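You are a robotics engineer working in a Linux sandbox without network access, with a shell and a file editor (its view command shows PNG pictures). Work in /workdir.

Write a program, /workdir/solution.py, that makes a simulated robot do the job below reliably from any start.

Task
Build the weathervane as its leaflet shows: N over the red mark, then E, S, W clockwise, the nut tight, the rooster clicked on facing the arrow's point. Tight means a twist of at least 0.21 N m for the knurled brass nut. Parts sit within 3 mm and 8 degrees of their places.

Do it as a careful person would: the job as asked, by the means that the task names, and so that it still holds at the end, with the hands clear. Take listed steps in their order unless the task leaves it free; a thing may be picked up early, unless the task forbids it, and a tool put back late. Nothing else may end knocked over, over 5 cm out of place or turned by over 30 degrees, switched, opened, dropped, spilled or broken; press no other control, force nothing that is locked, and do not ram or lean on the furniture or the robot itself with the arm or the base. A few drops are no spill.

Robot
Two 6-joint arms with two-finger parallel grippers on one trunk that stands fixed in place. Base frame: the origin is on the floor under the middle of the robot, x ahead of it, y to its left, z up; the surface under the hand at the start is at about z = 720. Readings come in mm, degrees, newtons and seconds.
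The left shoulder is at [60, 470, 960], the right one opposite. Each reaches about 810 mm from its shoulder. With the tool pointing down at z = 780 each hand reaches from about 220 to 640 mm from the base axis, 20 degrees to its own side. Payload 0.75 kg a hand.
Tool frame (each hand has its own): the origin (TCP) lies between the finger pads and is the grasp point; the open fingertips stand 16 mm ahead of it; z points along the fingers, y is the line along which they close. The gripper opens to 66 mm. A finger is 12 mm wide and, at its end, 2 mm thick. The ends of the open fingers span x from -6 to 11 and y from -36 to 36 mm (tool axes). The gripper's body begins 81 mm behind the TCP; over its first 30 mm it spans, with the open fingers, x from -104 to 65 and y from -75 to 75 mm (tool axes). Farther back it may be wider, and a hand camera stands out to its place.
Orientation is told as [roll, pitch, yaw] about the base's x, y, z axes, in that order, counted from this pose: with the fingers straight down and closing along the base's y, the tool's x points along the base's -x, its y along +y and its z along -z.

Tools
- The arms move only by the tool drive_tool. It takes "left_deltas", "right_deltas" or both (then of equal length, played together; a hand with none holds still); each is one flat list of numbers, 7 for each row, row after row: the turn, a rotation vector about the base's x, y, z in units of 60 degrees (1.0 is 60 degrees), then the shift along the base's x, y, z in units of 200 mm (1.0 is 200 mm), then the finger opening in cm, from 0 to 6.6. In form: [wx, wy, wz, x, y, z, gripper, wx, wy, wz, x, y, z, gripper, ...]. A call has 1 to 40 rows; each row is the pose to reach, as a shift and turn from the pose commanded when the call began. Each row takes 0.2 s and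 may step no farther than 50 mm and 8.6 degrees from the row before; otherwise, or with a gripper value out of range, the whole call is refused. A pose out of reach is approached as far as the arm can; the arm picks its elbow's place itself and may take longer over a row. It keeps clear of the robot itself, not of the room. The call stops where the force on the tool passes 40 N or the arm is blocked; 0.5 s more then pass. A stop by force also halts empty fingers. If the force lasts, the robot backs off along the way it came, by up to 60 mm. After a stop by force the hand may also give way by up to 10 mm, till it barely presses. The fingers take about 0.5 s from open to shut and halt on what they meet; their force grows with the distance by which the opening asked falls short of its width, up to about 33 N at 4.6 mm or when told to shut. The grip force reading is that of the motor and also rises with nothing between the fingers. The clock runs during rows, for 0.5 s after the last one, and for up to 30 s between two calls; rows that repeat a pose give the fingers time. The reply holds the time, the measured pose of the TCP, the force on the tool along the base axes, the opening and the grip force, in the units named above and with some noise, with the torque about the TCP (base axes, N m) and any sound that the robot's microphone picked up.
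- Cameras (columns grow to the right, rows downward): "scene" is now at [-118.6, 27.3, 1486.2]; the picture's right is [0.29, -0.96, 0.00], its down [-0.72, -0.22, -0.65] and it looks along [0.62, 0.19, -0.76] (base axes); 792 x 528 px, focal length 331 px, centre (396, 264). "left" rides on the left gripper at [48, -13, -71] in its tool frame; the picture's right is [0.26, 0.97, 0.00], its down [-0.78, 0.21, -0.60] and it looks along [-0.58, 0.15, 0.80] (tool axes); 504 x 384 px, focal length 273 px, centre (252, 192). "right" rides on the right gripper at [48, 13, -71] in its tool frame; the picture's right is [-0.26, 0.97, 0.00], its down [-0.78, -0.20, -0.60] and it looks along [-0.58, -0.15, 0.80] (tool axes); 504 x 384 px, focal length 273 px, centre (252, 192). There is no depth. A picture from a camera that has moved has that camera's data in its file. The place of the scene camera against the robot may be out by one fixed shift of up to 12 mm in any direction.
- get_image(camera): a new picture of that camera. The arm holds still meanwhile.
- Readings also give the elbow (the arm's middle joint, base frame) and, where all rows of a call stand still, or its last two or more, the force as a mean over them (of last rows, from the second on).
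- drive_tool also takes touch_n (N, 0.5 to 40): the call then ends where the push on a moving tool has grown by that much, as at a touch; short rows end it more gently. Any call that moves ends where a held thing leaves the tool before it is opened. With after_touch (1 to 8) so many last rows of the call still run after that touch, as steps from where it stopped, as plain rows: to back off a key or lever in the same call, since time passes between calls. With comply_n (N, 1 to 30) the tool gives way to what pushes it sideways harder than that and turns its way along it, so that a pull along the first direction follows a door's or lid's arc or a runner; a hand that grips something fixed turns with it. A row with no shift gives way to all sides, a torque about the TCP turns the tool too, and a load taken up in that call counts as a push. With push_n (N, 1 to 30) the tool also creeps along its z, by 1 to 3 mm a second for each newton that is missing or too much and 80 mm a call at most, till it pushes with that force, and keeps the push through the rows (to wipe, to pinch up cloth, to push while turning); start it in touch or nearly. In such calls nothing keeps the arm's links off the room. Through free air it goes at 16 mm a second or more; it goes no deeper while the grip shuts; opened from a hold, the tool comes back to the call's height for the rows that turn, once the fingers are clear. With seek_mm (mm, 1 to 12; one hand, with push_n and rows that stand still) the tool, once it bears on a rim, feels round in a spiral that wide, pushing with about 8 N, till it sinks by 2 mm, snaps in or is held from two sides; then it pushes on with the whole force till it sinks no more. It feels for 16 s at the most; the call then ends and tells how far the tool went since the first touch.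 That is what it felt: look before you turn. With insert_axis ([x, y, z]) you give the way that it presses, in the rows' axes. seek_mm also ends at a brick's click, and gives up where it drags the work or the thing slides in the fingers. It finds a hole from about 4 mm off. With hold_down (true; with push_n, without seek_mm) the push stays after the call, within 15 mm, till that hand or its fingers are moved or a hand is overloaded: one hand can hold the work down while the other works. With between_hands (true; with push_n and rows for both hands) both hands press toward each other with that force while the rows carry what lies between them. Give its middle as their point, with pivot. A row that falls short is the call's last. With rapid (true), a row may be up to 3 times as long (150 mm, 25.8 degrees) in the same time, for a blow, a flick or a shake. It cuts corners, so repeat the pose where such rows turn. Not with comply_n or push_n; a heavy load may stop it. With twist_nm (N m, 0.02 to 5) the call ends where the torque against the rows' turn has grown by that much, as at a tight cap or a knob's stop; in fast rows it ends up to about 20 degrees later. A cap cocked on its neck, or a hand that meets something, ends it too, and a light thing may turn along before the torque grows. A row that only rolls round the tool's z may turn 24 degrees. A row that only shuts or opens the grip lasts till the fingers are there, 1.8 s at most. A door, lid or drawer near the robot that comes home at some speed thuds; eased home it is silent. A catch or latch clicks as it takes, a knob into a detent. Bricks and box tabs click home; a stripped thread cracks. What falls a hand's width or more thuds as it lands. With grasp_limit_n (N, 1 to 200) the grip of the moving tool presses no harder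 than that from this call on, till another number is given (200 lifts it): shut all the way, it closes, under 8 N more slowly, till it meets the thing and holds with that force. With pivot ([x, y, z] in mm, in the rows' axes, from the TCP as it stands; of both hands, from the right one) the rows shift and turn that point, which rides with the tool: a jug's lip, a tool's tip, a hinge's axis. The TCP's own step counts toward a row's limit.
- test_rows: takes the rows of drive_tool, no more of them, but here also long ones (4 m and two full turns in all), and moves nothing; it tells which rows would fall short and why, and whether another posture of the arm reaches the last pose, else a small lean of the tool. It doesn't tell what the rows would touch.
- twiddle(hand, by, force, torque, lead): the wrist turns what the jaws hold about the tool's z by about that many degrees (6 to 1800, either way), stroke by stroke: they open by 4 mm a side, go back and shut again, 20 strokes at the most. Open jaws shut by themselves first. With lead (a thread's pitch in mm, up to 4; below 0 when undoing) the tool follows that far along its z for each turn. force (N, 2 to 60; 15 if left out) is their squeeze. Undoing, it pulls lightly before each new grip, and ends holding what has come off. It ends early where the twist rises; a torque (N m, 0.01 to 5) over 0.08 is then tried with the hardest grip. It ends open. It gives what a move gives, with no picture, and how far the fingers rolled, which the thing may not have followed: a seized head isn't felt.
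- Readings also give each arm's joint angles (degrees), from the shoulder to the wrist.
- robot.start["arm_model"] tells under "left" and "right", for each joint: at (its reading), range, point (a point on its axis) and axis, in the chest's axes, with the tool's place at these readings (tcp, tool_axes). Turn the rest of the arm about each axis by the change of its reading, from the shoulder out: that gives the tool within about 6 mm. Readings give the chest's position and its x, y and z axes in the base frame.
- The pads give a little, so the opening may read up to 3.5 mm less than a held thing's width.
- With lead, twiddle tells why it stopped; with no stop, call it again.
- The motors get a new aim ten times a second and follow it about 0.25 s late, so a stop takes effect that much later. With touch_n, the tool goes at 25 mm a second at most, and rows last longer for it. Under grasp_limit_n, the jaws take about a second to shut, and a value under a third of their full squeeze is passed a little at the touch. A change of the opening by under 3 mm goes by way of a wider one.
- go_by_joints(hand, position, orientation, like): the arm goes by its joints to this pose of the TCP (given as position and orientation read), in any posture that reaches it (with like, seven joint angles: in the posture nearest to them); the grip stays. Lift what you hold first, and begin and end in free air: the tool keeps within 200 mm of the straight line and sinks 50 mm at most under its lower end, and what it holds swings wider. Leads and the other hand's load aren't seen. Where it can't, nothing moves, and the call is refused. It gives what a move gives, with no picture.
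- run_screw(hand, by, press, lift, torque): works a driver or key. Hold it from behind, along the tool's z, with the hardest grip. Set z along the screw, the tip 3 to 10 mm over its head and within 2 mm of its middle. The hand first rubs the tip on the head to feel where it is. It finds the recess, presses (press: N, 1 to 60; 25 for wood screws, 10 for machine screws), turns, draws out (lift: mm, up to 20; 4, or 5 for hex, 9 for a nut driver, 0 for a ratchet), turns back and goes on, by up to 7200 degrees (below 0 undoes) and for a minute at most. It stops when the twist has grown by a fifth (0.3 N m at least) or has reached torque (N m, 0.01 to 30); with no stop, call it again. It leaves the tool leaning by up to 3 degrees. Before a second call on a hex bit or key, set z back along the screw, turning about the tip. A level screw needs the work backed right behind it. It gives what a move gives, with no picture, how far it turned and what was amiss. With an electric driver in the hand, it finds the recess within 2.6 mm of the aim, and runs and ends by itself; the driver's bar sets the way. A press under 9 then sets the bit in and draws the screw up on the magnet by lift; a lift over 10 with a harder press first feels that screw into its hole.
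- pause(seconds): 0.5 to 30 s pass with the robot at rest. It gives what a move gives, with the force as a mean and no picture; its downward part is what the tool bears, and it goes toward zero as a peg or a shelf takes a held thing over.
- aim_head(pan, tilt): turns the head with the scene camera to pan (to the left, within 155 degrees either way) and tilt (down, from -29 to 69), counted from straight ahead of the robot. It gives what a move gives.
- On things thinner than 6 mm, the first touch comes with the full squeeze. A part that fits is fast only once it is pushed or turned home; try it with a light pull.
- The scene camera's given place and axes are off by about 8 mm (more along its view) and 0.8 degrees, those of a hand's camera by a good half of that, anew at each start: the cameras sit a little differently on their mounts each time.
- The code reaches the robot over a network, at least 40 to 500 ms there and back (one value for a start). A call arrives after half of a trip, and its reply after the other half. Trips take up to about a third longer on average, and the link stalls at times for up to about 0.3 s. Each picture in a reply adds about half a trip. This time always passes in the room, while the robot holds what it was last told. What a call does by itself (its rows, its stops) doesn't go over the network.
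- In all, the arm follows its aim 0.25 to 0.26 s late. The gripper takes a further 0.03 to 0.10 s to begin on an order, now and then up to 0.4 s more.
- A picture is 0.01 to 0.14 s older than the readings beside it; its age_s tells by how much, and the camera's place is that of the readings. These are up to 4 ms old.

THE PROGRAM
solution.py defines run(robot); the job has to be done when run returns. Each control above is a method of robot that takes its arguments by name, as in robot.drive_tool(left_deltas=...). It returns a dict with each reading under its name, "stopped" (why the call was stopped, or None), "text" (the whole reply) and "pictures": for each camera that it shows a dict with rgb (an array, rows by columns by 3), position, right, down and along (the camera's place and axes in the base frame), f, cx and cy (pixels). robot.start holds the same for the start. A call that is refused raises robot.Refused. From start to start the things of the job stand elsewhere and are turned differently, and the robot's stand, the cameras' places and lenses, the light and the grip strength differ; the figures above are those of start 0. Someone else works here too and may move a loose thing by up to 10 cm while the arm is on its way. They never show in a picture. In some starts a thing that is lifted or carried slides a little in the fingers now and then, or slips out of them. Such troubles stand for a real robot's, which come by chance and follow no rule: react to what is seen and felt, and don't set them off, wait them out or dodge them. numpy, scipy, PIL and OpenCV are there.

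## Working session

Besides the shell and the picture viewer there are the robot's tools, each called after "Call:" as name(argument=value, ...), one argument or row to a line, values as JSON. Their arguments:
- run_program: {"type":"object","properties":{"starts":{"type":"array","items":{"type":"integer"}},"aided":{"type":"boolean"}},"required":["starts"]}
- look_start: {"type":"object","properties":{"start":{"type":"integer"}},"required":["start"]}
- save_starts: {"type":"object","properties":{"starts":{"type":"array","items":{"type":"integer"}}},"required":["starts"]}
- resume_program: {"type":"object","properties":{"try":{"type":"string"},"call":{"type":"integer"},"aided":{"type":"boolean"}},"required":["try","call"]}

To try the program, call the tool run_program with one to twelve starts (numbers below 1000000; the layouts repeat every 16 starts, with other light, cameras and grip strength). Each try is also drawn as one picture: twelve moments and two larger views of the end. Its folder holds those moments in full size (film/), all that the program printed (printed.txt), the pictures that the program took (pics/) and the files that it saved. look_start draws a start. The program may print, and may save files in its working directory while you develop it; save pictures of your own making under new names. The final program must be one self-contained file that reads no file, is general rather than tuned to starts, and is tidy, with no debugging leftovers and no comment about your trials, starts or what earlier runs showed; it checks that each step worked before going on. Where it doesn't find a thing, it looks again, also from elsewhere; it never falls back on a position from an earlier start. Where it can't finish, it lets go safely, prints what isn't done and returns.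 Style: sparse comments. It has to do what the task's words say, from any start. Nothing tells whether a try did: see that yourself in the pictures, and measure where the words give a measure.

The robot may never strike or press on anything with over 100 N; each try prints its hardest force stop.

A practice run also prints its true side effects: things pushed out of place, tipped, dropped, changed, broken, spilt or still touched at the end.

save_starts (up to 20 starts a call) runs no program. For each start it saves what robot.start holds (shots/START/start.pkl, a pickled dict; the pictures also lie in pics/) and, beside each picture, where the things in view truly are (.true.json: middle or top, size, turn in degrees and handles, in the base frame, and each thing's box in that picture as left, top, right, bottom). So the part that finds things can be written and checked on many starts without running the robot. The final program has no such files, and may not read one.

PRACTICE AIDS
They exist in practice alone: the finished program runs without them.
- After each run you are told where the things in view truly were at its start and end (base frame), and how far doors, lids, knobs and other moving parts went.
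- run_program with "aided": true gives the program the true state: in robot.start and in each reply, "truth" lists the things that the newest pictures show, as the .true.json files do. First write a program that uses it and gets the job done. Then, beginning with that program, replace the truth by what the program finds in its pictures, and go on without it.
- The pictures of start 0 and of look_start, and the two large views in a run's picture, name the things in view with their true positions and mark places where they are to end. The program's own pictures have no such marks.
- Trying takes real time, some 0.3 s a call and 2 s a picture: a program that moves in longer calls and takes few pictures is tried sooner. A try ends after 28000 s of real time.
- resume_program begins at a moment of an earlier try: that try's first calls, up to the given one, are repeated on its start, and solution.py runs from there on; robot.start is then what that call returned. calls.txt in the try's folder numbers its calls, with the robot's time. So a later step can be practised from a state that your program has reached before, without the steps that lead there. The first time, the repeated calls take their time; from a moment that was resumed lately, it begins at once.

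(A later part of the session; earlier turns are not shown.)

```bash
cd /workdir; cat dev/p2_*.py dev/p7_*.py
```

```text
# ---------------------------------------------------------------- the kit, the gripper

TABLE = 720.0
BOARD_TOP = 9.0
ROD_TOP, LEDGE = 205.0, 165.8
SLOT_RADIUS = 66.1
HOLDERS = [(130, -97), (200, -97), (130, -35), (200, -35)]
LETTERS = "NESW"


def ball(radius, height, hole):
    a = np.linspace(-1, 1, 7) * np.arcsin(height / 2 / radius)
    return Shape([lathe(*zip(radius * np.cos(a), height / 2 + radius * np.sin(a)))],
                 [(ring(hole, height), UP), (ring(hole, 0), -UP)])


def letter(*lines, overlap=0.0):
    solids = [box(12, 4.7, 0, 13.3), box(27.8, 4.7, 13.3, 16.7)]
    for line in lines:
        for a, b in zip(np.array(line[:-1], float), np.array(line[1:], float)):
            solids.append(stroke(a - overlap * unit(b - a), b + overlap * unit(b - a), 4.7, 4.7))
    return Shape(solids, step=1.0)


def holed(solids, hole, height):
    return Shape(solids, [(hole + (0, 0, height), UP), (hole, -UP)])


def make_shapes():
    square = rect(9.2, 9.2, 0)
    quarters = [rz(90 * k) for k in range(4)]
    shapes = {
        "board": Shape([box(540, 280, 0, BOARD_TOP)] + [box(27.9, 15.8, BOARD_TOP, 21, x, y) for x, y in HOLDERS], step=3),
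        "base": Shape([[rect(112, 112, 0), rect(114.2, 114.2, 1.2), rect(114.2, 114.2, 18.8), rect(112, 112, 20)], box(7.7, 7.7, 20, LEDGE),
                       lathe((2.85, LEDGE), (2.85, 180), n=12), lathe((2.4, 180), (2.4, 203), (0.9, ROD_TOP), n=12)],
                      [(np.array([(-26.2, -31.7, 20), (26.2, -31.7, 20), (0, -53.9, 20)]), UP)], 2.0),
        "block": Shape([box(78, 61, 0, 41)], [(ring(4, 41, 12), UP)]),
        "cupola": holed([box(55.8, 55.8, 0, 52)], square, 52),
        "roof": holed([[rect(72, 72, 0), rect(72, 72, 2.9), rect(21.8, 21.8, 21.2)], box(21.8, 21.8, 21.2, 34)], square, 34),
        "large ball": ball(17.9, 28, 5.65),
        "small ball": ball(13.3, 20, 5.65),
        "nut": holed([lathe((8.5, 0), (8.5, 2.3), n=12), lathe((13.7, 2.3), (13.7, 14))], ring(3.1, 0, 12), 14),
        "cross": Shape([box(23.6, 23.6, 0, 16)]
                       + [apply(q, s) for q in quarters for s in (box(43.8, 5.6, 0.3, 5.5, 33.6), box(21.4, 13.3, 0.4, 15.6, SLOT_RADIUS))],
                       [(square + (0, 0, 16), UP), (square, -UP)] + [(apply(q, rect(13.1, 5.9, 15.6, SLOT_RADIUS)), UP) for q in quarters]),
        "N": letter([(-11.05, 16), (-11.05, 50)], [(11.05, 16), (11.05, 50)], [(-11.1, 48.8), (11.1, 18.5)]),
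        "E": letter([(-9.8, 16), (-9.8, 50.3)], [(-9.8, 48), (11.4, 48)], [(-9.8, 33.2), (7.4, 33.2)], [(-9.8, 18.3), (11.4, 18.3)]),
        "S": letter([(10.7, 43.9), (4.3, 48.1), (-4.5, 48.1), (-10.2, 43.4), (-9.8, 37.6), (-4, 34.4), (5.2, 32.8), (10.4, 29),
                     (10.7, 23.2), (5, 19.2), (-3.9, 19.1), (-10, 23.2)], overlap=0.8),
        "W": letter([(-16.3, 49.6), (-8, 17.8), (0, 41.6), (8, 17.8), (16.3, 49.6)]),
        "arrow": Shape([lathe((8.85, 0), (8.85, 22.5)), lathe((2.6, 22.5), (2.6, 32), (1, 34), n=12), box(127, 4.7, 16.2, 21.1, 0.8),
                        plate([(64.3, 6.1), (93.9, 18.7), (64.3, 31.3)], 4.6)]
                       + [plate([(-93.6, 18.7 + s), (-85, 18.7), (-59.1, 18.7), (-69, 18.7 + s)], 2.6) for s in (-12.7, 12.7)]),
        "rooster": Shape([lathe((7.85, 0), (7.85, 15), (4.3, 19.5), n=16), plate([(-4.2, 19.5), (4.2, 19.5), (6.2, 32), (-6.2, 32)], 5.9),
                          plate(oval(0, 45.3, 51.7, 33.3), 5.9), plate(oval(-3, 46.2, 29.7, 15.6), 6.7),
                          plate([(10, 57), (18.4, 79), (28.7, 76), (28.7, 58.5), (24.6, 42)], 5.9),
                          plate(oval(24.8, 80.7, 13.9, 13.9, 12), 5.9), plate(oval(31.9, 71.4, 5.5, 11, 10), 4.6),
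                          plate([(30, 83.3), (39, 80.3), (30, 78.5)], 4)]
                         + [plate(oval(23.8 + 6.25 * i, 90.6 - 2 * abs(i), 6.2, 11.7, 10), 4.6) for i in (-1, 0, 1)]
                         + [plate(feather, 4.4) for feather in (
                             [(-16.6, 57.7), (-18.8, 76.2), (-24.6, 87.3), (-32.9, 91.7), (-31.9, 76), (-28, 50)],
                             [(-36.1, 79.8), (-45.1, 79.8), (-39.8, 68), (-27, 52), (-27, 70)],
                             [(-43.1, 68.9), (-51.5, 65.9), (-44.8, 58.8), (-27, 49), (-28, 60)],
                             [(-46.5, 57.6), (-51.6, 52), (-42.9, 47.2), (-24, 45.7), (-28, 54)])]),
    }
    return shapes


def finger_solid(side, *sections):
    return [[(a, side * inner, z), (b, side * inner, z), (b, side * outer, z), (a, side * outer, z)]
            for a, b, inner, outer, z in sections]


SHAPES = make_shapes()
UNMARKED = Shape(SHAPES["base"].solids, step=2.0)
ROD = Shape(SHAPES["base"].solids[1:], step=1.0)
TIP, KNEE = (8.9, -1.1, 0.16, 1.7, 16), (19.6, -20.2, 5.44, 25.7, -38)
WINDOWS = {side: np.array([(2.7, 1.92 * side, -2), (9.9, 5.44 * side, -38), (-10.2, 5.44 * side, -38)]) for side in (-1, 1)}
FINGERS = {side: Shape([finger_solid(side, TIP, KNEE)], step=8) for side in (-1, 1)}
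KNUCKLES = {side: Shape([finger_solid(side, KNEE, (29, -29, 6.5, 32, -52)),
                         finger_solid(side, (29, -29, 6.5, 32, -52), (29, -29, 8, 38, -82))], step=8) for side in (-1, 1)}
HOUSING = Shape([box(68, 152, -125, -81), box(76, 80, -235, -125), box(78, 54, -160, -100, -69)], step=20)
CAMERA_CASE = {side: box(36, 28, -100, -62, 50, -13 * side) for side in (-1, 1)}
FINGER_SKIN = {side: np.r_[skin(FINGERS[side].solids, 3.5), skin(KNUCKLES[side].solids, 7)] for side in (-1, 1)}
BODY_SKIN = {side: skin(HOUSING.solids + [CAMERA_CASE[side]], 10) for side in (-1, 1)}
LIMB = Shape([box(330, 70, -35, 35, 150)], step=40)
LIMB_SKIN = skin(LIMB.solids, 25)
TABLE_TOP = Shape([box(3000, 3000, 0, TABLE)], step=1000)
TRUNK_PLATE = Shape([box(400, 1400, 600, 835, -25)], step=200)
CLUTTER = Shape([box(2400, 600, 0, 330, 0, 620), box(600, 1200, 0, 700, -760, 720)], step=400)
UNSEEN = Shape([box(760, 560, 0, 105, 0, 40)], step=400)
VANE_SPACE = Shape([lathe((95, 0), (95, 235), (45, 300), n=12)], step=400)


# ---------------------------------------------------------------- choosing grips and places

PAD = np.array([2.5, 0.0, 9.0])
FLIP, ACROSS, QUARTERS, ROUND = (0, 180), (90, 270), (0, 90, 180, 270), tuple(range(0, 360, 15))
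HOLDS = {
    # where the pads go (x, z), the part's width there, its turns against the hand, a cost
    "base": [(0, 47, 7.8, QUARTERS, 0), (0, 65, 7.8, QUARTERS, 1.5)],
    "cupola": [(0, 34, 56, QUARTERS, 0)],
    "roof": [(0, 30, 22, QUARTERS, 0)],
    "large ball": [(0, 16, 36, ROUND, 0), (0, 18.5, 36, ROUND, 4)],
    "cross": [(0, 15, 24, QUARTERS, 0)],
    "small ball": [(0, 12, 27, ROUND, 0), (0, 14.5, 27, ROUND, 4)],
    "nut": [(0, 11, 27.5, ROUND, 0), (0, 15, 27.5, ROUND, 4)],
    "N": [(0, 37, 5, FLIP, 0), (0, 41, 27, ACROSS, 3)],
    "E": [(0, 37, 5, FLIP, 0), (0, 47, 24.4, ACROSS, 3)],
    "S": [(0, 37, 5, FLIP, 0), (0, 43, 26, ACROSS, 4)],
    "W": [(0, 37, 5, FLIP, 0), (0, 49, 37.4, ACROSS, 3)],
    "arrow": [(0, 13, 18, (0, 15, -15, 30, -30, 180, 165, 195, 150, 210), 0), (0, 32.5, 5.5, ROUND, 4)]
             + [(x, 19, 5, FLIP, 2 + abs(x) / 25) for x in (-50, -25, 25, 50, 72)],
    "rooster": [(0, 48, 6.5, FLIP, 0), (0, 58, 6.5, FLIP, 1.5)],
}
FLAT_HOLDS = {
    # for parts that lie flat: where the fingertips go (x, z), the width, the line of closing, the height over the ground
    "N": [(0, 30, 26.8, 0, 2.35), (13.5, 31.7, 36.7, 90, 2.35), (-13.5, 31.7, 36.7, 90, 2.35)],
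    "E": [(0, 15.5, 27.8, 0, 2.35), (0, 47, 23.6, 0, 2.35), (0, 25.2, 50.4, 90, 2.35)],
    "S": [(0, 15.5, 27.8, 0, 2.35), (0, 25, 25.4, 0, 2.35), (0, 25.2, 50.4, 90, 2.35)],
    "W": [(0, 15.5, 27.8, 0, 2.35), (0, 48.5, 37.2, 0, 2.35), (13.5, 31.7, 37, 90, 2.35), (-13.5, 31.7, 37, 90, 2.35)],
    "arrow": [(0, 8, 17.7, 0, 8.85)] + [(x, 18.7, 4.9, 90, 7) for x in (-45, -20, 20, 45)],
    "rooster": [(0, 9, 15.7, 0, 7.85), (-8.5, 46.5, 32.4, -70, 5)],
}
TUMBLES = {"cupola": (90,), "roof": (129, 180), "large ball": (50, 90), "small ball": (50, 90), "cross": (180,),
           "nut": (50, 90, 180)} | dict.fromkeys(FLAT_HOLDS, (90, -90))
SYMMETRY = {name: HOLDS[name][0][3] for name in ("cupola", "roof", "large ball", "cross", "small ball", "nut", "W")} | {"block": FLIP}
STACK = {"cupola": 20, "roof": 72, "large ball": 106, "cross": 134, "small ball": 150, "nut": 170}
NUT_LOOSE, ARROW_SEAT, ROOSTER_SEAT, PIN, TAB = 176.0, 188.0, 23.0, 11.0, 12.0
SLOTS = {name: rz(turn) @ shift(SLOT_RADIUS, 0, 16 - TAB) @ rz(facing)
         for name, turn, facing in zip(LETTERS, (-90, 180, 90, 0), (180, 180, 0, 0))}
ORDER = [*STACK, *LETTERS, "arrow", "rooster"]
BULK = {"base": [(57, 57, 0, 20), (4, 4, 0, 205)], "cupola": [(28, 28, 20, 72)], "roof": [(36, 36, 72, 85), (18, 18, 85, 106)],
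        "large ball": [(17, 17, 106, 134)], "cross": [(77, 7, 134, 150)], "W": [(83, 3, 150, 188)]}
RELAY, TURNING = 6.0, 0.45


def alike(name, pose):
    """The poses in which the part looks the same as in this one."""
    return pose @ np.array([rz(turn) for turn in SYMMETRY.get(name, (0,))])


def needs(name):
    """The parts that have to be on before this one."""
    return list(STACK) if name in LETTERS else ORDER[:ORDER.index(name)]


def place(name):
    """Where the leaflet shows a part, seen from the base."""
    if name in LETTERS:
        return raised(SLOTS[name], STACK["cross"])
    return shift(0, 0, STACK.get(name, ARROW_SEAT + ROOSTER_SEAT * (name == "rooster")))


@cache
def assembly(names):
    """The base with these parts in their places, as one shape."""
    solids = [apply(place(name), solid) for name in names for solid in SHAPES[name].solids]
    return Shape(UNMARKED.solids + solids, step=2.0) if names else UNMARKED


def attitudes(name, tilts, step):
    """Poses in which the part rests on the plane z = 0, tipped over by each of the tilts and turned in steps."""
    shape, turns, poses = SHAPES[name], SYMMETRY.get(name), []
    for tilt in tilts:
        middle, corners = apply(rx(tilt), shape.middle), apply(rx(tilt), shape.corners)
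        rest = shift(*-middle[:2] * bool(tilt), -corners[:, 2].min()) @ rx(tilt)
        poses += [rz(yaw) @ rest for yaw in np.arange(0, turns[1] if turns and tilt % 180 == 0 else 360, step)]
    return poses


def seat(name, scene):
    """Where a part has to go, given how the part that carries it stands."""
    if name in LETTERS:
        return scene["cross"] @ rz(90 * round(wrap(heading(scene["base"]) - heading(scene["cross"])) / 90)) @ SLOTS[name]
    return raised(scene["arrow"], ROOSTER_SEAT) if name == "rooster" else scene["base"] @ place(name)


def gates(name):
    """The heights over its place at which a part meets something that it has to slip onto or into."""
    if name in LETTERS or name == "rooster":
        return [PIN if name == "rooster" else TAB]
    height = place(name)[2, 3]
    return [top - height for top in (ROD_TOP, LEDGE) if top > height]


def without(scene, name):
    return {other: pose for other, pose in scene.items() if other != name}


def foreseen(scene, site, name):
    """The scene with the base on the site and everything mounted that comes before this part."""
    return {**scene, "base": site, **{done: site @ place(done) for done in ORDER[:ORDER.index(name)]}}


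def over_nut(base, height, turn=0.0):
    """The tool's pose that holds the nut from above with its bottom at this height."""
    return base @ raised(rz(turn), height + 11 + PAD[2]) @ ry(180)


class Plan:
    """One way to take a part and bring it to a goal; grip is the tool's pose in the part's frame."""

    def __init__(self, arm, grip, width, goal):
        self.arm, self.grip, self.width, self.goal = arm, grip, width, goal
        self.opening = min(OPEN, width + 13)


@cache
def grips_for(name):
    """All the tool poses in which the part can be held, with their widths and costs."""
    rows = []
    for x, z, width, turns, cost in HOLDS[name]:
        fingers = np.concatenate([FINGER_SKIN[s] + (0, s * (width / 2 + 0.8), 0) for s in (-1, 1)])
        for turn, tilt in product(turns, range(-80, 81, 5)):
            inset, drop = (12, 0) if name == "cupola" else (9, 1.5) if name == "cross" and abs(tilt) >= 25 else (0, 0)
            grip = shift(x, 0, z - drop) @ rz(turn) @ shift(-inset * np.sign(tilt), 0, 0) @ pointing(0, tilt) @ shift(*-PAD)
            if SHAPES[name].gap(apply(grip, fingers), 1) > 0:
                rows.append((grip, width, cost + (tilt / 40) ** 2 + 0.3 * (tilt < 0)))
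    for (x, z, width, line, height), turn, side, slant in product(FLAT_HOLDS.get(name, ()), ACROSS, (-1, 1), range(-48, 49, 8)):
        grip = shift(x, 0, z) @ ry(line) @ rz(turn) @ pointing(0, 90 * side + slant) @ shift(*-PAD)
        down = np.sign(grip[1, 2])
        beyond = (down * apply(grip, FINGERS[1].corners)[:, 1]).max() - height + 1.3
        rows.append((shift(0, -down * max(beyond, 0), 0) @ grip, width, 9 + bool(line) + (slant / 30) ** 2))
    return [np.array(column) for column in zip(*rows)]


def awkward(arm, tools, rise=30):
    lowest = (tools[..., 2, :3] @ HOUSING.solids[0][1].T).min(-1) + tools[..., 2, 3]
    return np.where(lowest > TABLE, strain(arm.solve([tools, backed(tools, 45), raised(tools, rise)])).max(0), np.inf)


class Planner:
    """Searches arms, grips and goals for the least awkward way that is in reach and clear."""

    def __init__(self, rig, name, scene, rise=30):
        self.arms, self.name, self.start, self.rise, self.memo = rig.arms, name, scene[name], rise, {}
        self.rooms = {arm: Room(rig, arm, without(scene, name), others=()) for arm in rig.arms}
        self.grips, self.widths, self.costs = grips_for(name)
        self.tried = rig.parts[name].tried

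    def repeats(self, arm):
        """For each grip, a cost for being like those that the arm has already tried on the part where it now is."""
        tools = self.start @ self.grips
        return sum(6 * np.exp(-((tools - tool)[:, :3] ** 2).sum(1) @ (2.5, 2.5, 2.5, 0.001)) for by, tool in self.tried if by is arm)

    def tight(self, arm, tools, opening, part_pose=None):
        """A cost for how closely the hand passes things along a line of tool poses."""
        path = arm.line(tools, 16)
        if path is None:
            return np.inf
        gap, room, count = 14, self.rooms[arm], 2 * len(FINGER_SKIN[1])
        for q in path:
            points = arm.skin(arm.frames(q), opening)
            gap = min(gap, room.gap(points[count:], gap + 2) - 2)
            gap = min(gap, 4 * room.gap(points[:count], 4)) if gap >= 3 else gap
            if part_pose is not None and gap >= 3:
                points, shape = apply(inv(part_pose), points), SHAPES[self.name]
                gap = min(gap, shape.gap(points[count:], gap), 8 * shape.gap(points[:count], 2))
            if gap < 3:
                return np.inf
        return ((14 - gap) / 6) ** 2 + 0.3 * strain(path).max()

    def end_cost(self, plan, taking):
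        """A cost for coming to the part with open fingers and lifting it, or for lowering it and leaving."""
        pose, rise = (self.start, 30) if taking else (plan.goal, self.rise)
< truncated lines 269-304 >
...   """The poses in which a part may go on; the arrow can be turned on its pin afterwards."""
    return alike("nut" if name == "arrow" else name, seat(name, scene))


def mounting(rig, name, scene, most=30.0):
    return Planner(rig, name, scene, gates(name)[0] + 20).best(seats(name, scene), most, 3.5 * np.sign(ROUND) if name == "arrow" else 0)


def adapted(rig, plan, rise, turns):
    """The goal after the least of the turns at which the hand can reach it with the grip that it really has, or None."""
    part = plan.arm.held
    planner = Planner(rig, part.name, rig.scene(), rise)
    goals = (plan.goal @ rz(turn) for turn in sorted(turns, key=lambda turn: abs(wrap(turn))))
    return next((goal for goal in goals if planner.end_cost(Plan(plan.arm, inv(part.local), plan.width, goal), False) < np.inf), None)


def crowding(name, points):
    """A cost for a hand's points, seen from the base, coming near what is mounted before this part."""
    before = ORDER[:ORDER.index(name)] + ["base"]
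    x, y, z = np.abs(points[..., 0]), np.abs(points[..., 1]), points[..., 2]
    far, near = np.maximum(x, y), np.minimum(x, y)
    gap = np.min([np.maximum(np.maximum(far - a, near - b), np.maximum(low - z, z - high)).min(-1, initial=99)
                  for part in BULK if part in before for a, b, low, high in BULK[part]], 0)
    return np.where(gap < 4, np.inf, (np.maximum(16 - gap, 0) / 6) ** 2)


def outlook(rig, name, scene, sites):
    """For each site of the base, roughly what it would cost to mount the part from where it lies."""
    planner = Planner(rig, name, {other: pose for other, pose in scene.items() if other not in ["base"] + ORDER[:ORDER.index(name)]})
    places, backs, least = alike(name, place(name)), np.linalg.inv(sites), np.full(len(sites), np.inf)
    places = places[::len(places) // 6 or 1]
    for arm in rig.arms:
        hand = np.concatenate([BODY_SKIN[arm.sign][::3], *(FINGER_SKIN[s][::8] + (0, 12 * s, 0) for s in (-1, 1))])
        hand = np.r_[hand, hand - (0, 0, 45)]
        costs = planner.costs + awkward(arm, planner.start @ planner.grips)
        picks = np.argsort(costs)[:(costs < (14 if name in LETTERS else RELAY)).sum()]
        for k in picks[::len(picks) // 20 or 1]:
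            grip = planner.grips[k]
            cost = costs[k] + planner.end_cost(Plan(arm, grip, planner.widths[k], None), True)
            cost += crowding(name, apply(places[0] @ grip, hand[:len(hand) // 2])) if name in LETTERS else 0
            if cost < np.inf:
                cost = cost + awkward(arm, sites[:, None] @ places @ grip, gates(name)[0] + 20).min(1)
                better, points = cost < least, apply(planner.start @ grip, hand)
                points = points[points[:, 2] < sites[0, 2, 3] + ROD_TOP + 15]
                cost = cost[better] + crowding(name, points @ backs[better, :3, :3].swapaxes(1, 2) + backs[better, None, :3, 3])
                least[better] = np.minimum(least[better], cost)
    return least


def board_spots(board, xs, ys):
    return apply(board, [(x, y, BOARD_TOP) for x in xs for y in ys])


def holder_points(board):
    return apply(board, np.concatenate([rect(28, 16, 21, x, y) for x, y in HOLDERS]))


def haul(start, goal):
    """The poses through which a part is shoved. The base turns by its rod only on the move, so it may go to and fro."""
    distance, angle = apart(start, goal)
    legs = 1 if distance < 12 or angle < TURNING * distance else 3 if angle < 3 * TURNING * distance else 5
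    poses = np.array(blend(start, goal, 6 * legs))
    shares = 1 - np.abs(np.arange(1, len(poses) + 1) / 6 % 2 - 1)
    poses[:, :3, 3] = start[:3, 3] + shares[:, None] * (goal - start)[:3, 3]
    return poses


def can_haul(start, site):
    distance, angle = apart(start, site)
    return angle < 4 or (distance > 24 and angle < 5 * TURNING * distance)


def slab_gap(start, site, points):
    """How near the base's slab comes to the points while it slides to the site."""
    backs = np.linalg.inv(haul(start, site))
    return np.abs(points @ backs[:, :2, :3].swapaxes(1, 2) + backs[:, None, :2, 3]).max(2).min() - 57


def in_the_way(scene, site, name):
    points, base = apply(scene[name], SHAPES[name].points[::6]), scene["base"]
    return site is not base and slab_gap(base, site, points) < min(15, slab_gap(base, base, points) - 1)


def nut_strain(rig, sites):
    return np.min([strain(arm.solve(over_nut(sites, NUT_LOOSE + 35, turn))) for arm in rig.arms for turn in QUARTERS], 0)


def rate_sites(rig, scene):
    """Poses that the base can be slid to, and roughly what the job would cost there."""
    base, board = scene["base"], scene["board"]
    loose = [name for name in ORDER if name in scene]
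    spots = np.array([frame(p, base[:3, :3]) for p in [base[:3, 3], *board_spots(board, range(-180, 181, 20), range(-80, 81, 20))]])
    reach = nut_strain(rig, spots)
    sites, costs = [], []
    for k, turn in product(np.flatnonzero(reach < 1.5), range(-60, 61, 15)):
        site = spots[k] @ rz(turn) if k or turn else base
        edge = (np.abs(apply(inv(board) @ site, rect(114, 114, 0))[:, :2]) - (270, 140)).max()
        if site is base or (edge < 12 and can_haul(base, site) and slab_gap(base, site, holder_points(board)) > 15):
            near = [name for name in loose if apart(scene[name], blend(base, site, 2)[0])[0] < 110 + SHAPES[name].radius + apart(base, site)[0] / 2]
            moved = [name for name in near if in_the_way(scene, site, name)]
            if len(moved) < 3:
                sites.append((site, moved))
                costs.append(6 * reach[k] + apart(base, site)[0] / 100 + abs(turn) / 90 + 2 * (site is not base))
    for name in set(loose) - {"arrow"} if sites else ():
        direct = np.minimum(outlook(rig, name, scene, np.array([site for site, _ in sites])), 30 if name in LETTERS else RELAY + 2)
        costs += np.where([name in moved for _, moved in sites], RELAY + 2, direct)
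    return [site for site, _ in sites], np.array(costs)


def free_poses(name, scene, site, tilts=(0,)):
    """Poses on the board in which the part would rest clear of everything, with their costs."""
    shape, rests = SHAPES[name], attitudes(name, tilts, 15 if SYMMETRY.get(name) is QUARTERS and not any(tilts) else 30)
    others = [apply(pose, SHAPES[other].points[::5]) for other, pose in scene.items() if other not in (name, "board")]
    others += [holder_points(scene["board"])] + [apply(pose, SHAPES["base"].points[::12]) for pose in blend(scene["base"], site, 4)]
    tree = cKDTree(np.concatenate(others)[:, :2])
    poses = np.array([frame(p) @ rest for p in board_spots(scene["board"], range(-225, 226, 25), range(-100, 101, 25)) for rest in rests])
    outline = shape.points[::len(shape.points) // 40]
    points = outline @ poses[:, :2, :3].swapaxes(1, 2) + poses[:, None, :2, 3]
    gaps = np.minimum(tree.query(points)[0], points[..., 0] - TRUNK_PLATE.high[0] + 10).min(1)
    distances = np.linalg.norm(poses[:, :2, 3] - site[:2, 3], axis=1)
    fine = (gaps > 20) & (distances > 100)
    return poses[fine], (np.maximum(50 - gaps, 0) / 20)[fine] ** 2 + (np.maximum(180 - distances, 0) / 35)[fine] ** 2


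def holder_poses(board):
    return np.array([board @ shift(x, y, BOARD_TOP) @ rz(turn) for x, y in HOLDERS for turn in FLIP])


def resting_places(name, scene, site, flat=False):
    """Where the part can be put upright (a letter: in a free holder), or else lying as it does now, with the costs."""
    if flat:
        return free_poses(name, scene, site, [min(TUMBLES[name], key=lambda tilt: np.linalg.norm((rx(tilt) - scene[name])[2, :3]))]
                          if name in FLAT_HOLDS else [tilt for tilt in TUMBLES[name] if tilt not in (50, 180)] or TUMBLES[name])
    if name not in LETTERS:
        return free_poses(name, scene, site)
    poses = [pose for pose in holder_poses(scene["board"]) if all(apart(pose, other)[0] > 20 for other in without(scene, name).values())]
    return np.reshape(poses, (-1, 4, 4)), np.zeros(len(poses))


def putting_down(rig, arm, scene):
    """A plan that puts down what the hand holds, or None."""
    name, grip = arm.held.name, inv(arm.held.local)
    poses, costs = resting_places(name, scene, scene["base"])
    poses, planner = alike(name, poses[:, None]).reshape(-1, 4, 4), Planner(rig, name, scene)
    costs = np.repeat(costs, len(SYMMETRY.get(name, (0,)))) + awkward(arm, poses @ grip)
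    plans = [Plan(arm, grip, arm.plan.width, poses[k]) for k in np.argsort(costs)[:200:1 + len(costs) // 500] if costs[k] < np.inf]
    return next((plan for plan in plans if planner.end_cost(plan, False) < np.inf), None)


def hindrance(rig, name, scene, site, poses):
    """For each pose of the part, a cost for standing where the hands pass with the parts that come before it."""
    lanes, outline = [np.zeros((1, 3))], SHAPES[name].points[::len(SHAPES[name].points) // 60]
    for other in needs(name):
        plan = other in scene and not rig.parts[other].built and mounting(rig, other, foreseen(without(scene, name), site, other), 16)
        for pose, back in product((scene[other], plan.goal), (0, 45)) if plan else ():
            lanes.append(plan.arm.skin(plan.arm.frames(plan.arm.solve(backed(pose @ plan.grip, back))), plan.opening))
    gaps = cKDTree(np.concatenate(lanes)).query(outline @ poses[:, :3, :3].swapaxes(1, 2) + poses[:, None, :3, 3], distance_upper_bound=30)[0]
    return (np.maximum(30 - gaps.min(1), 0) / 7) ** 2


def staging(rig, name, scene, site, flat=False):
    """A plan that stands the part (or lays it flat) on a spot from which it can be mounted on the site, or None."""
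    lying, ahead = lean(scene[name]) > 25, foreseen(scene, site, name)
    if flat and not lying:
        return None
    planner, mounter = Planner(rig, name, scene), Planner(rig, name, ahead, gates(name)[0] + 20)
    poses, costs = resting_places(name, scene, site, flat)
    picks = np.arange(len(planner.grips))
    picks = picks[(picks % (7 if SYMMETRY.get(name) is ROUND else 3 if name == "arrow" else 2) == 0) | (lying & (planner.costs >= 9))]
    leaving = [planner.ease(arm, alike(name, scene[name]), True, picks, lying and name in FLAT_HOLDS) for arm in rig.arms]
    if not len(poses) or np.min(leaving) == np.inf:
        return None
    first, second = [], []
    for arm, away in zip(rig.arms, leaving):
        there = np.array([planner.costs[picks] + awkward(arm, pose @ planner.grips[picks]) for pose in poses])
        goals = seats(name, ahead) if lying else alike(name, seat(name, ahead))
        arriving = mounter.ease(arm, goals, False, picks, flat)
        if flat:
            stands, prices = resting_places(name, scene, site)
            arriving = np.minimum(arriving, RELAY + planner.ease(arm, stands[np.argsort(prices)[:150]], False, picks, True))
        first.append((there + away).min(1))
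        second.append((there + arriving).min(1))
    costs += np.min(first, 0) + 1.5 * np.min(second, 0) + hindrance(rig, name, scene, site, poses)
    for _ in range(14):
        if costs.min() < np.inf:
            pose = poses[costs.argmin()]
            plan = planner.best(alike(name, pose), 16 + 20 * lying)
            if plan and (mounting(rig, name, {**ahead, name: pose}, 30 if lying or name in LETTERS else RELAY)
                         or flat and staging(rig, name, {**scene, name: pose}, site)):
                return plan
            similar = (poses[:, :3, :3] * pose[:3, :3]).sum((1, 2)) > 2.6
            costs += 4 * similar * (np.linalg.norm(poses[:, :2, 3] - pose[:2, 3], axis=1) < 40)
            costs[(poses == pose).all((1, 2))] = np.inf
    return None


def shoving(rig, name, scene, goal):
    """A plan that slides or turns a part to the goal without lifting it, or None."""
    plan = Planner(rig, name, scene, 10).best(goal[None])
    poses = [scene[name], *haul(scene[name], goal)]
    return plan if plan and plan.arm.line([pose @ plan.grip for pose in poses], 16) is not None else None


def obstacle(rig, name, scene):
    """The name of a loose part that keeps the hands from mounting this one, or None."""
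    others = [other for other in ORDER if other in scene and other != name and not rig.parts[other].built]
    others.sort(key=lambda other: min(apart(scene[other], scene[end])[0] for end in (name, "base")))
    for other in others[:5]:
        rest = without(scene, other)
        helps = mounting(rig, name, rest) or any(staging(rig, name, rest, scene["base"], flat) for flat in (False, True))
        if helps and staging(rig, other, scene, scene["base"]):
            return other
    return None


def easiest_letter(rig, names, scene):
    plans = [(mounting(rig, name, scene), name) for name in names]
    return min(plans, key=lambda option: option[0].cost if option[0] else np.inf)


def rehearse(rig, scene, site):
    """What building on the site would cost, and which parts would first have to be set elsewhere."""
    scene, relays = dict(scene), []
    cleared = {name: pose for name, pose in scene.items() if name not in ORDER or not in_the_way(scene, site, name)}
    if site is not scene["base"] and not shoving(rig, "base", cleared, site):
        return 2000, []
    cost, ahead, letters = 0.0, foreseen(scene, site, "N"), [name for name in LETTERS if name in scene]
    while letters:
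        plan, name = easiest_letter(rig, letters, ahead)
        if plan is None and (len(letters) > 1 or not staging(rig, name, ahead, site)):
            return 1000 + 100 * len(letters), []
        cost += plan.cost + 3 * max(0, plan.cost - RELAY) if plan else 35
        ahead[name] = site @ place(name)
        letters.remove(name)
    for name in sorted(set(ORDER) & set(scene) - set(LETTERS), key=lambda name: (name != "cross", ORDER.index(name))):
        blocking = in_the_way(scene, site, name)
        plan = None if blocking else mounting(rig, name, foreseen(scene, site, name), 16)
        relay = staging(rig, name, scene, site) if plan is None or plan.cost > RELAY + 3 or lean(scene[name]) > 25 else None
        if relay:
            scene[name] = relay.goal
            relays.append(name)
        cost += RELAY + 2 if relay else plan.cost if plan else 2000 if blocking else 100
    return cost, relays


def choose_site(rig, scene):
    """Where on the board to build, so that the arms can do every step, and which parts to move first."""
    (sites, costs), tried = rate_sites(rig, scene), []
    while len(tried) < min(len(sites), 14) and (len(tried) < 2 or min(tried)[0] > 45 + 3 * len(tried)):
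        k = costs.argmin()
        cost, relays = rehearse(rig, scene, sites[k])
        tried.append((cost + 2 * (sites[k] is not scene["base"]) + 8 * nut_strain(rig, sites[k]), k, relays))
        costs += [8 * math.exp(-(d / 35) ** 2 - (a / 25) ** 2) for d, a in (apart(sites[k], site) for site in sites)]
    cost, k, relays = min(tried, default=(np.inf, None, []))
    return (sites[k], relays) if cost < 2000 else (scene["base"], [])
```

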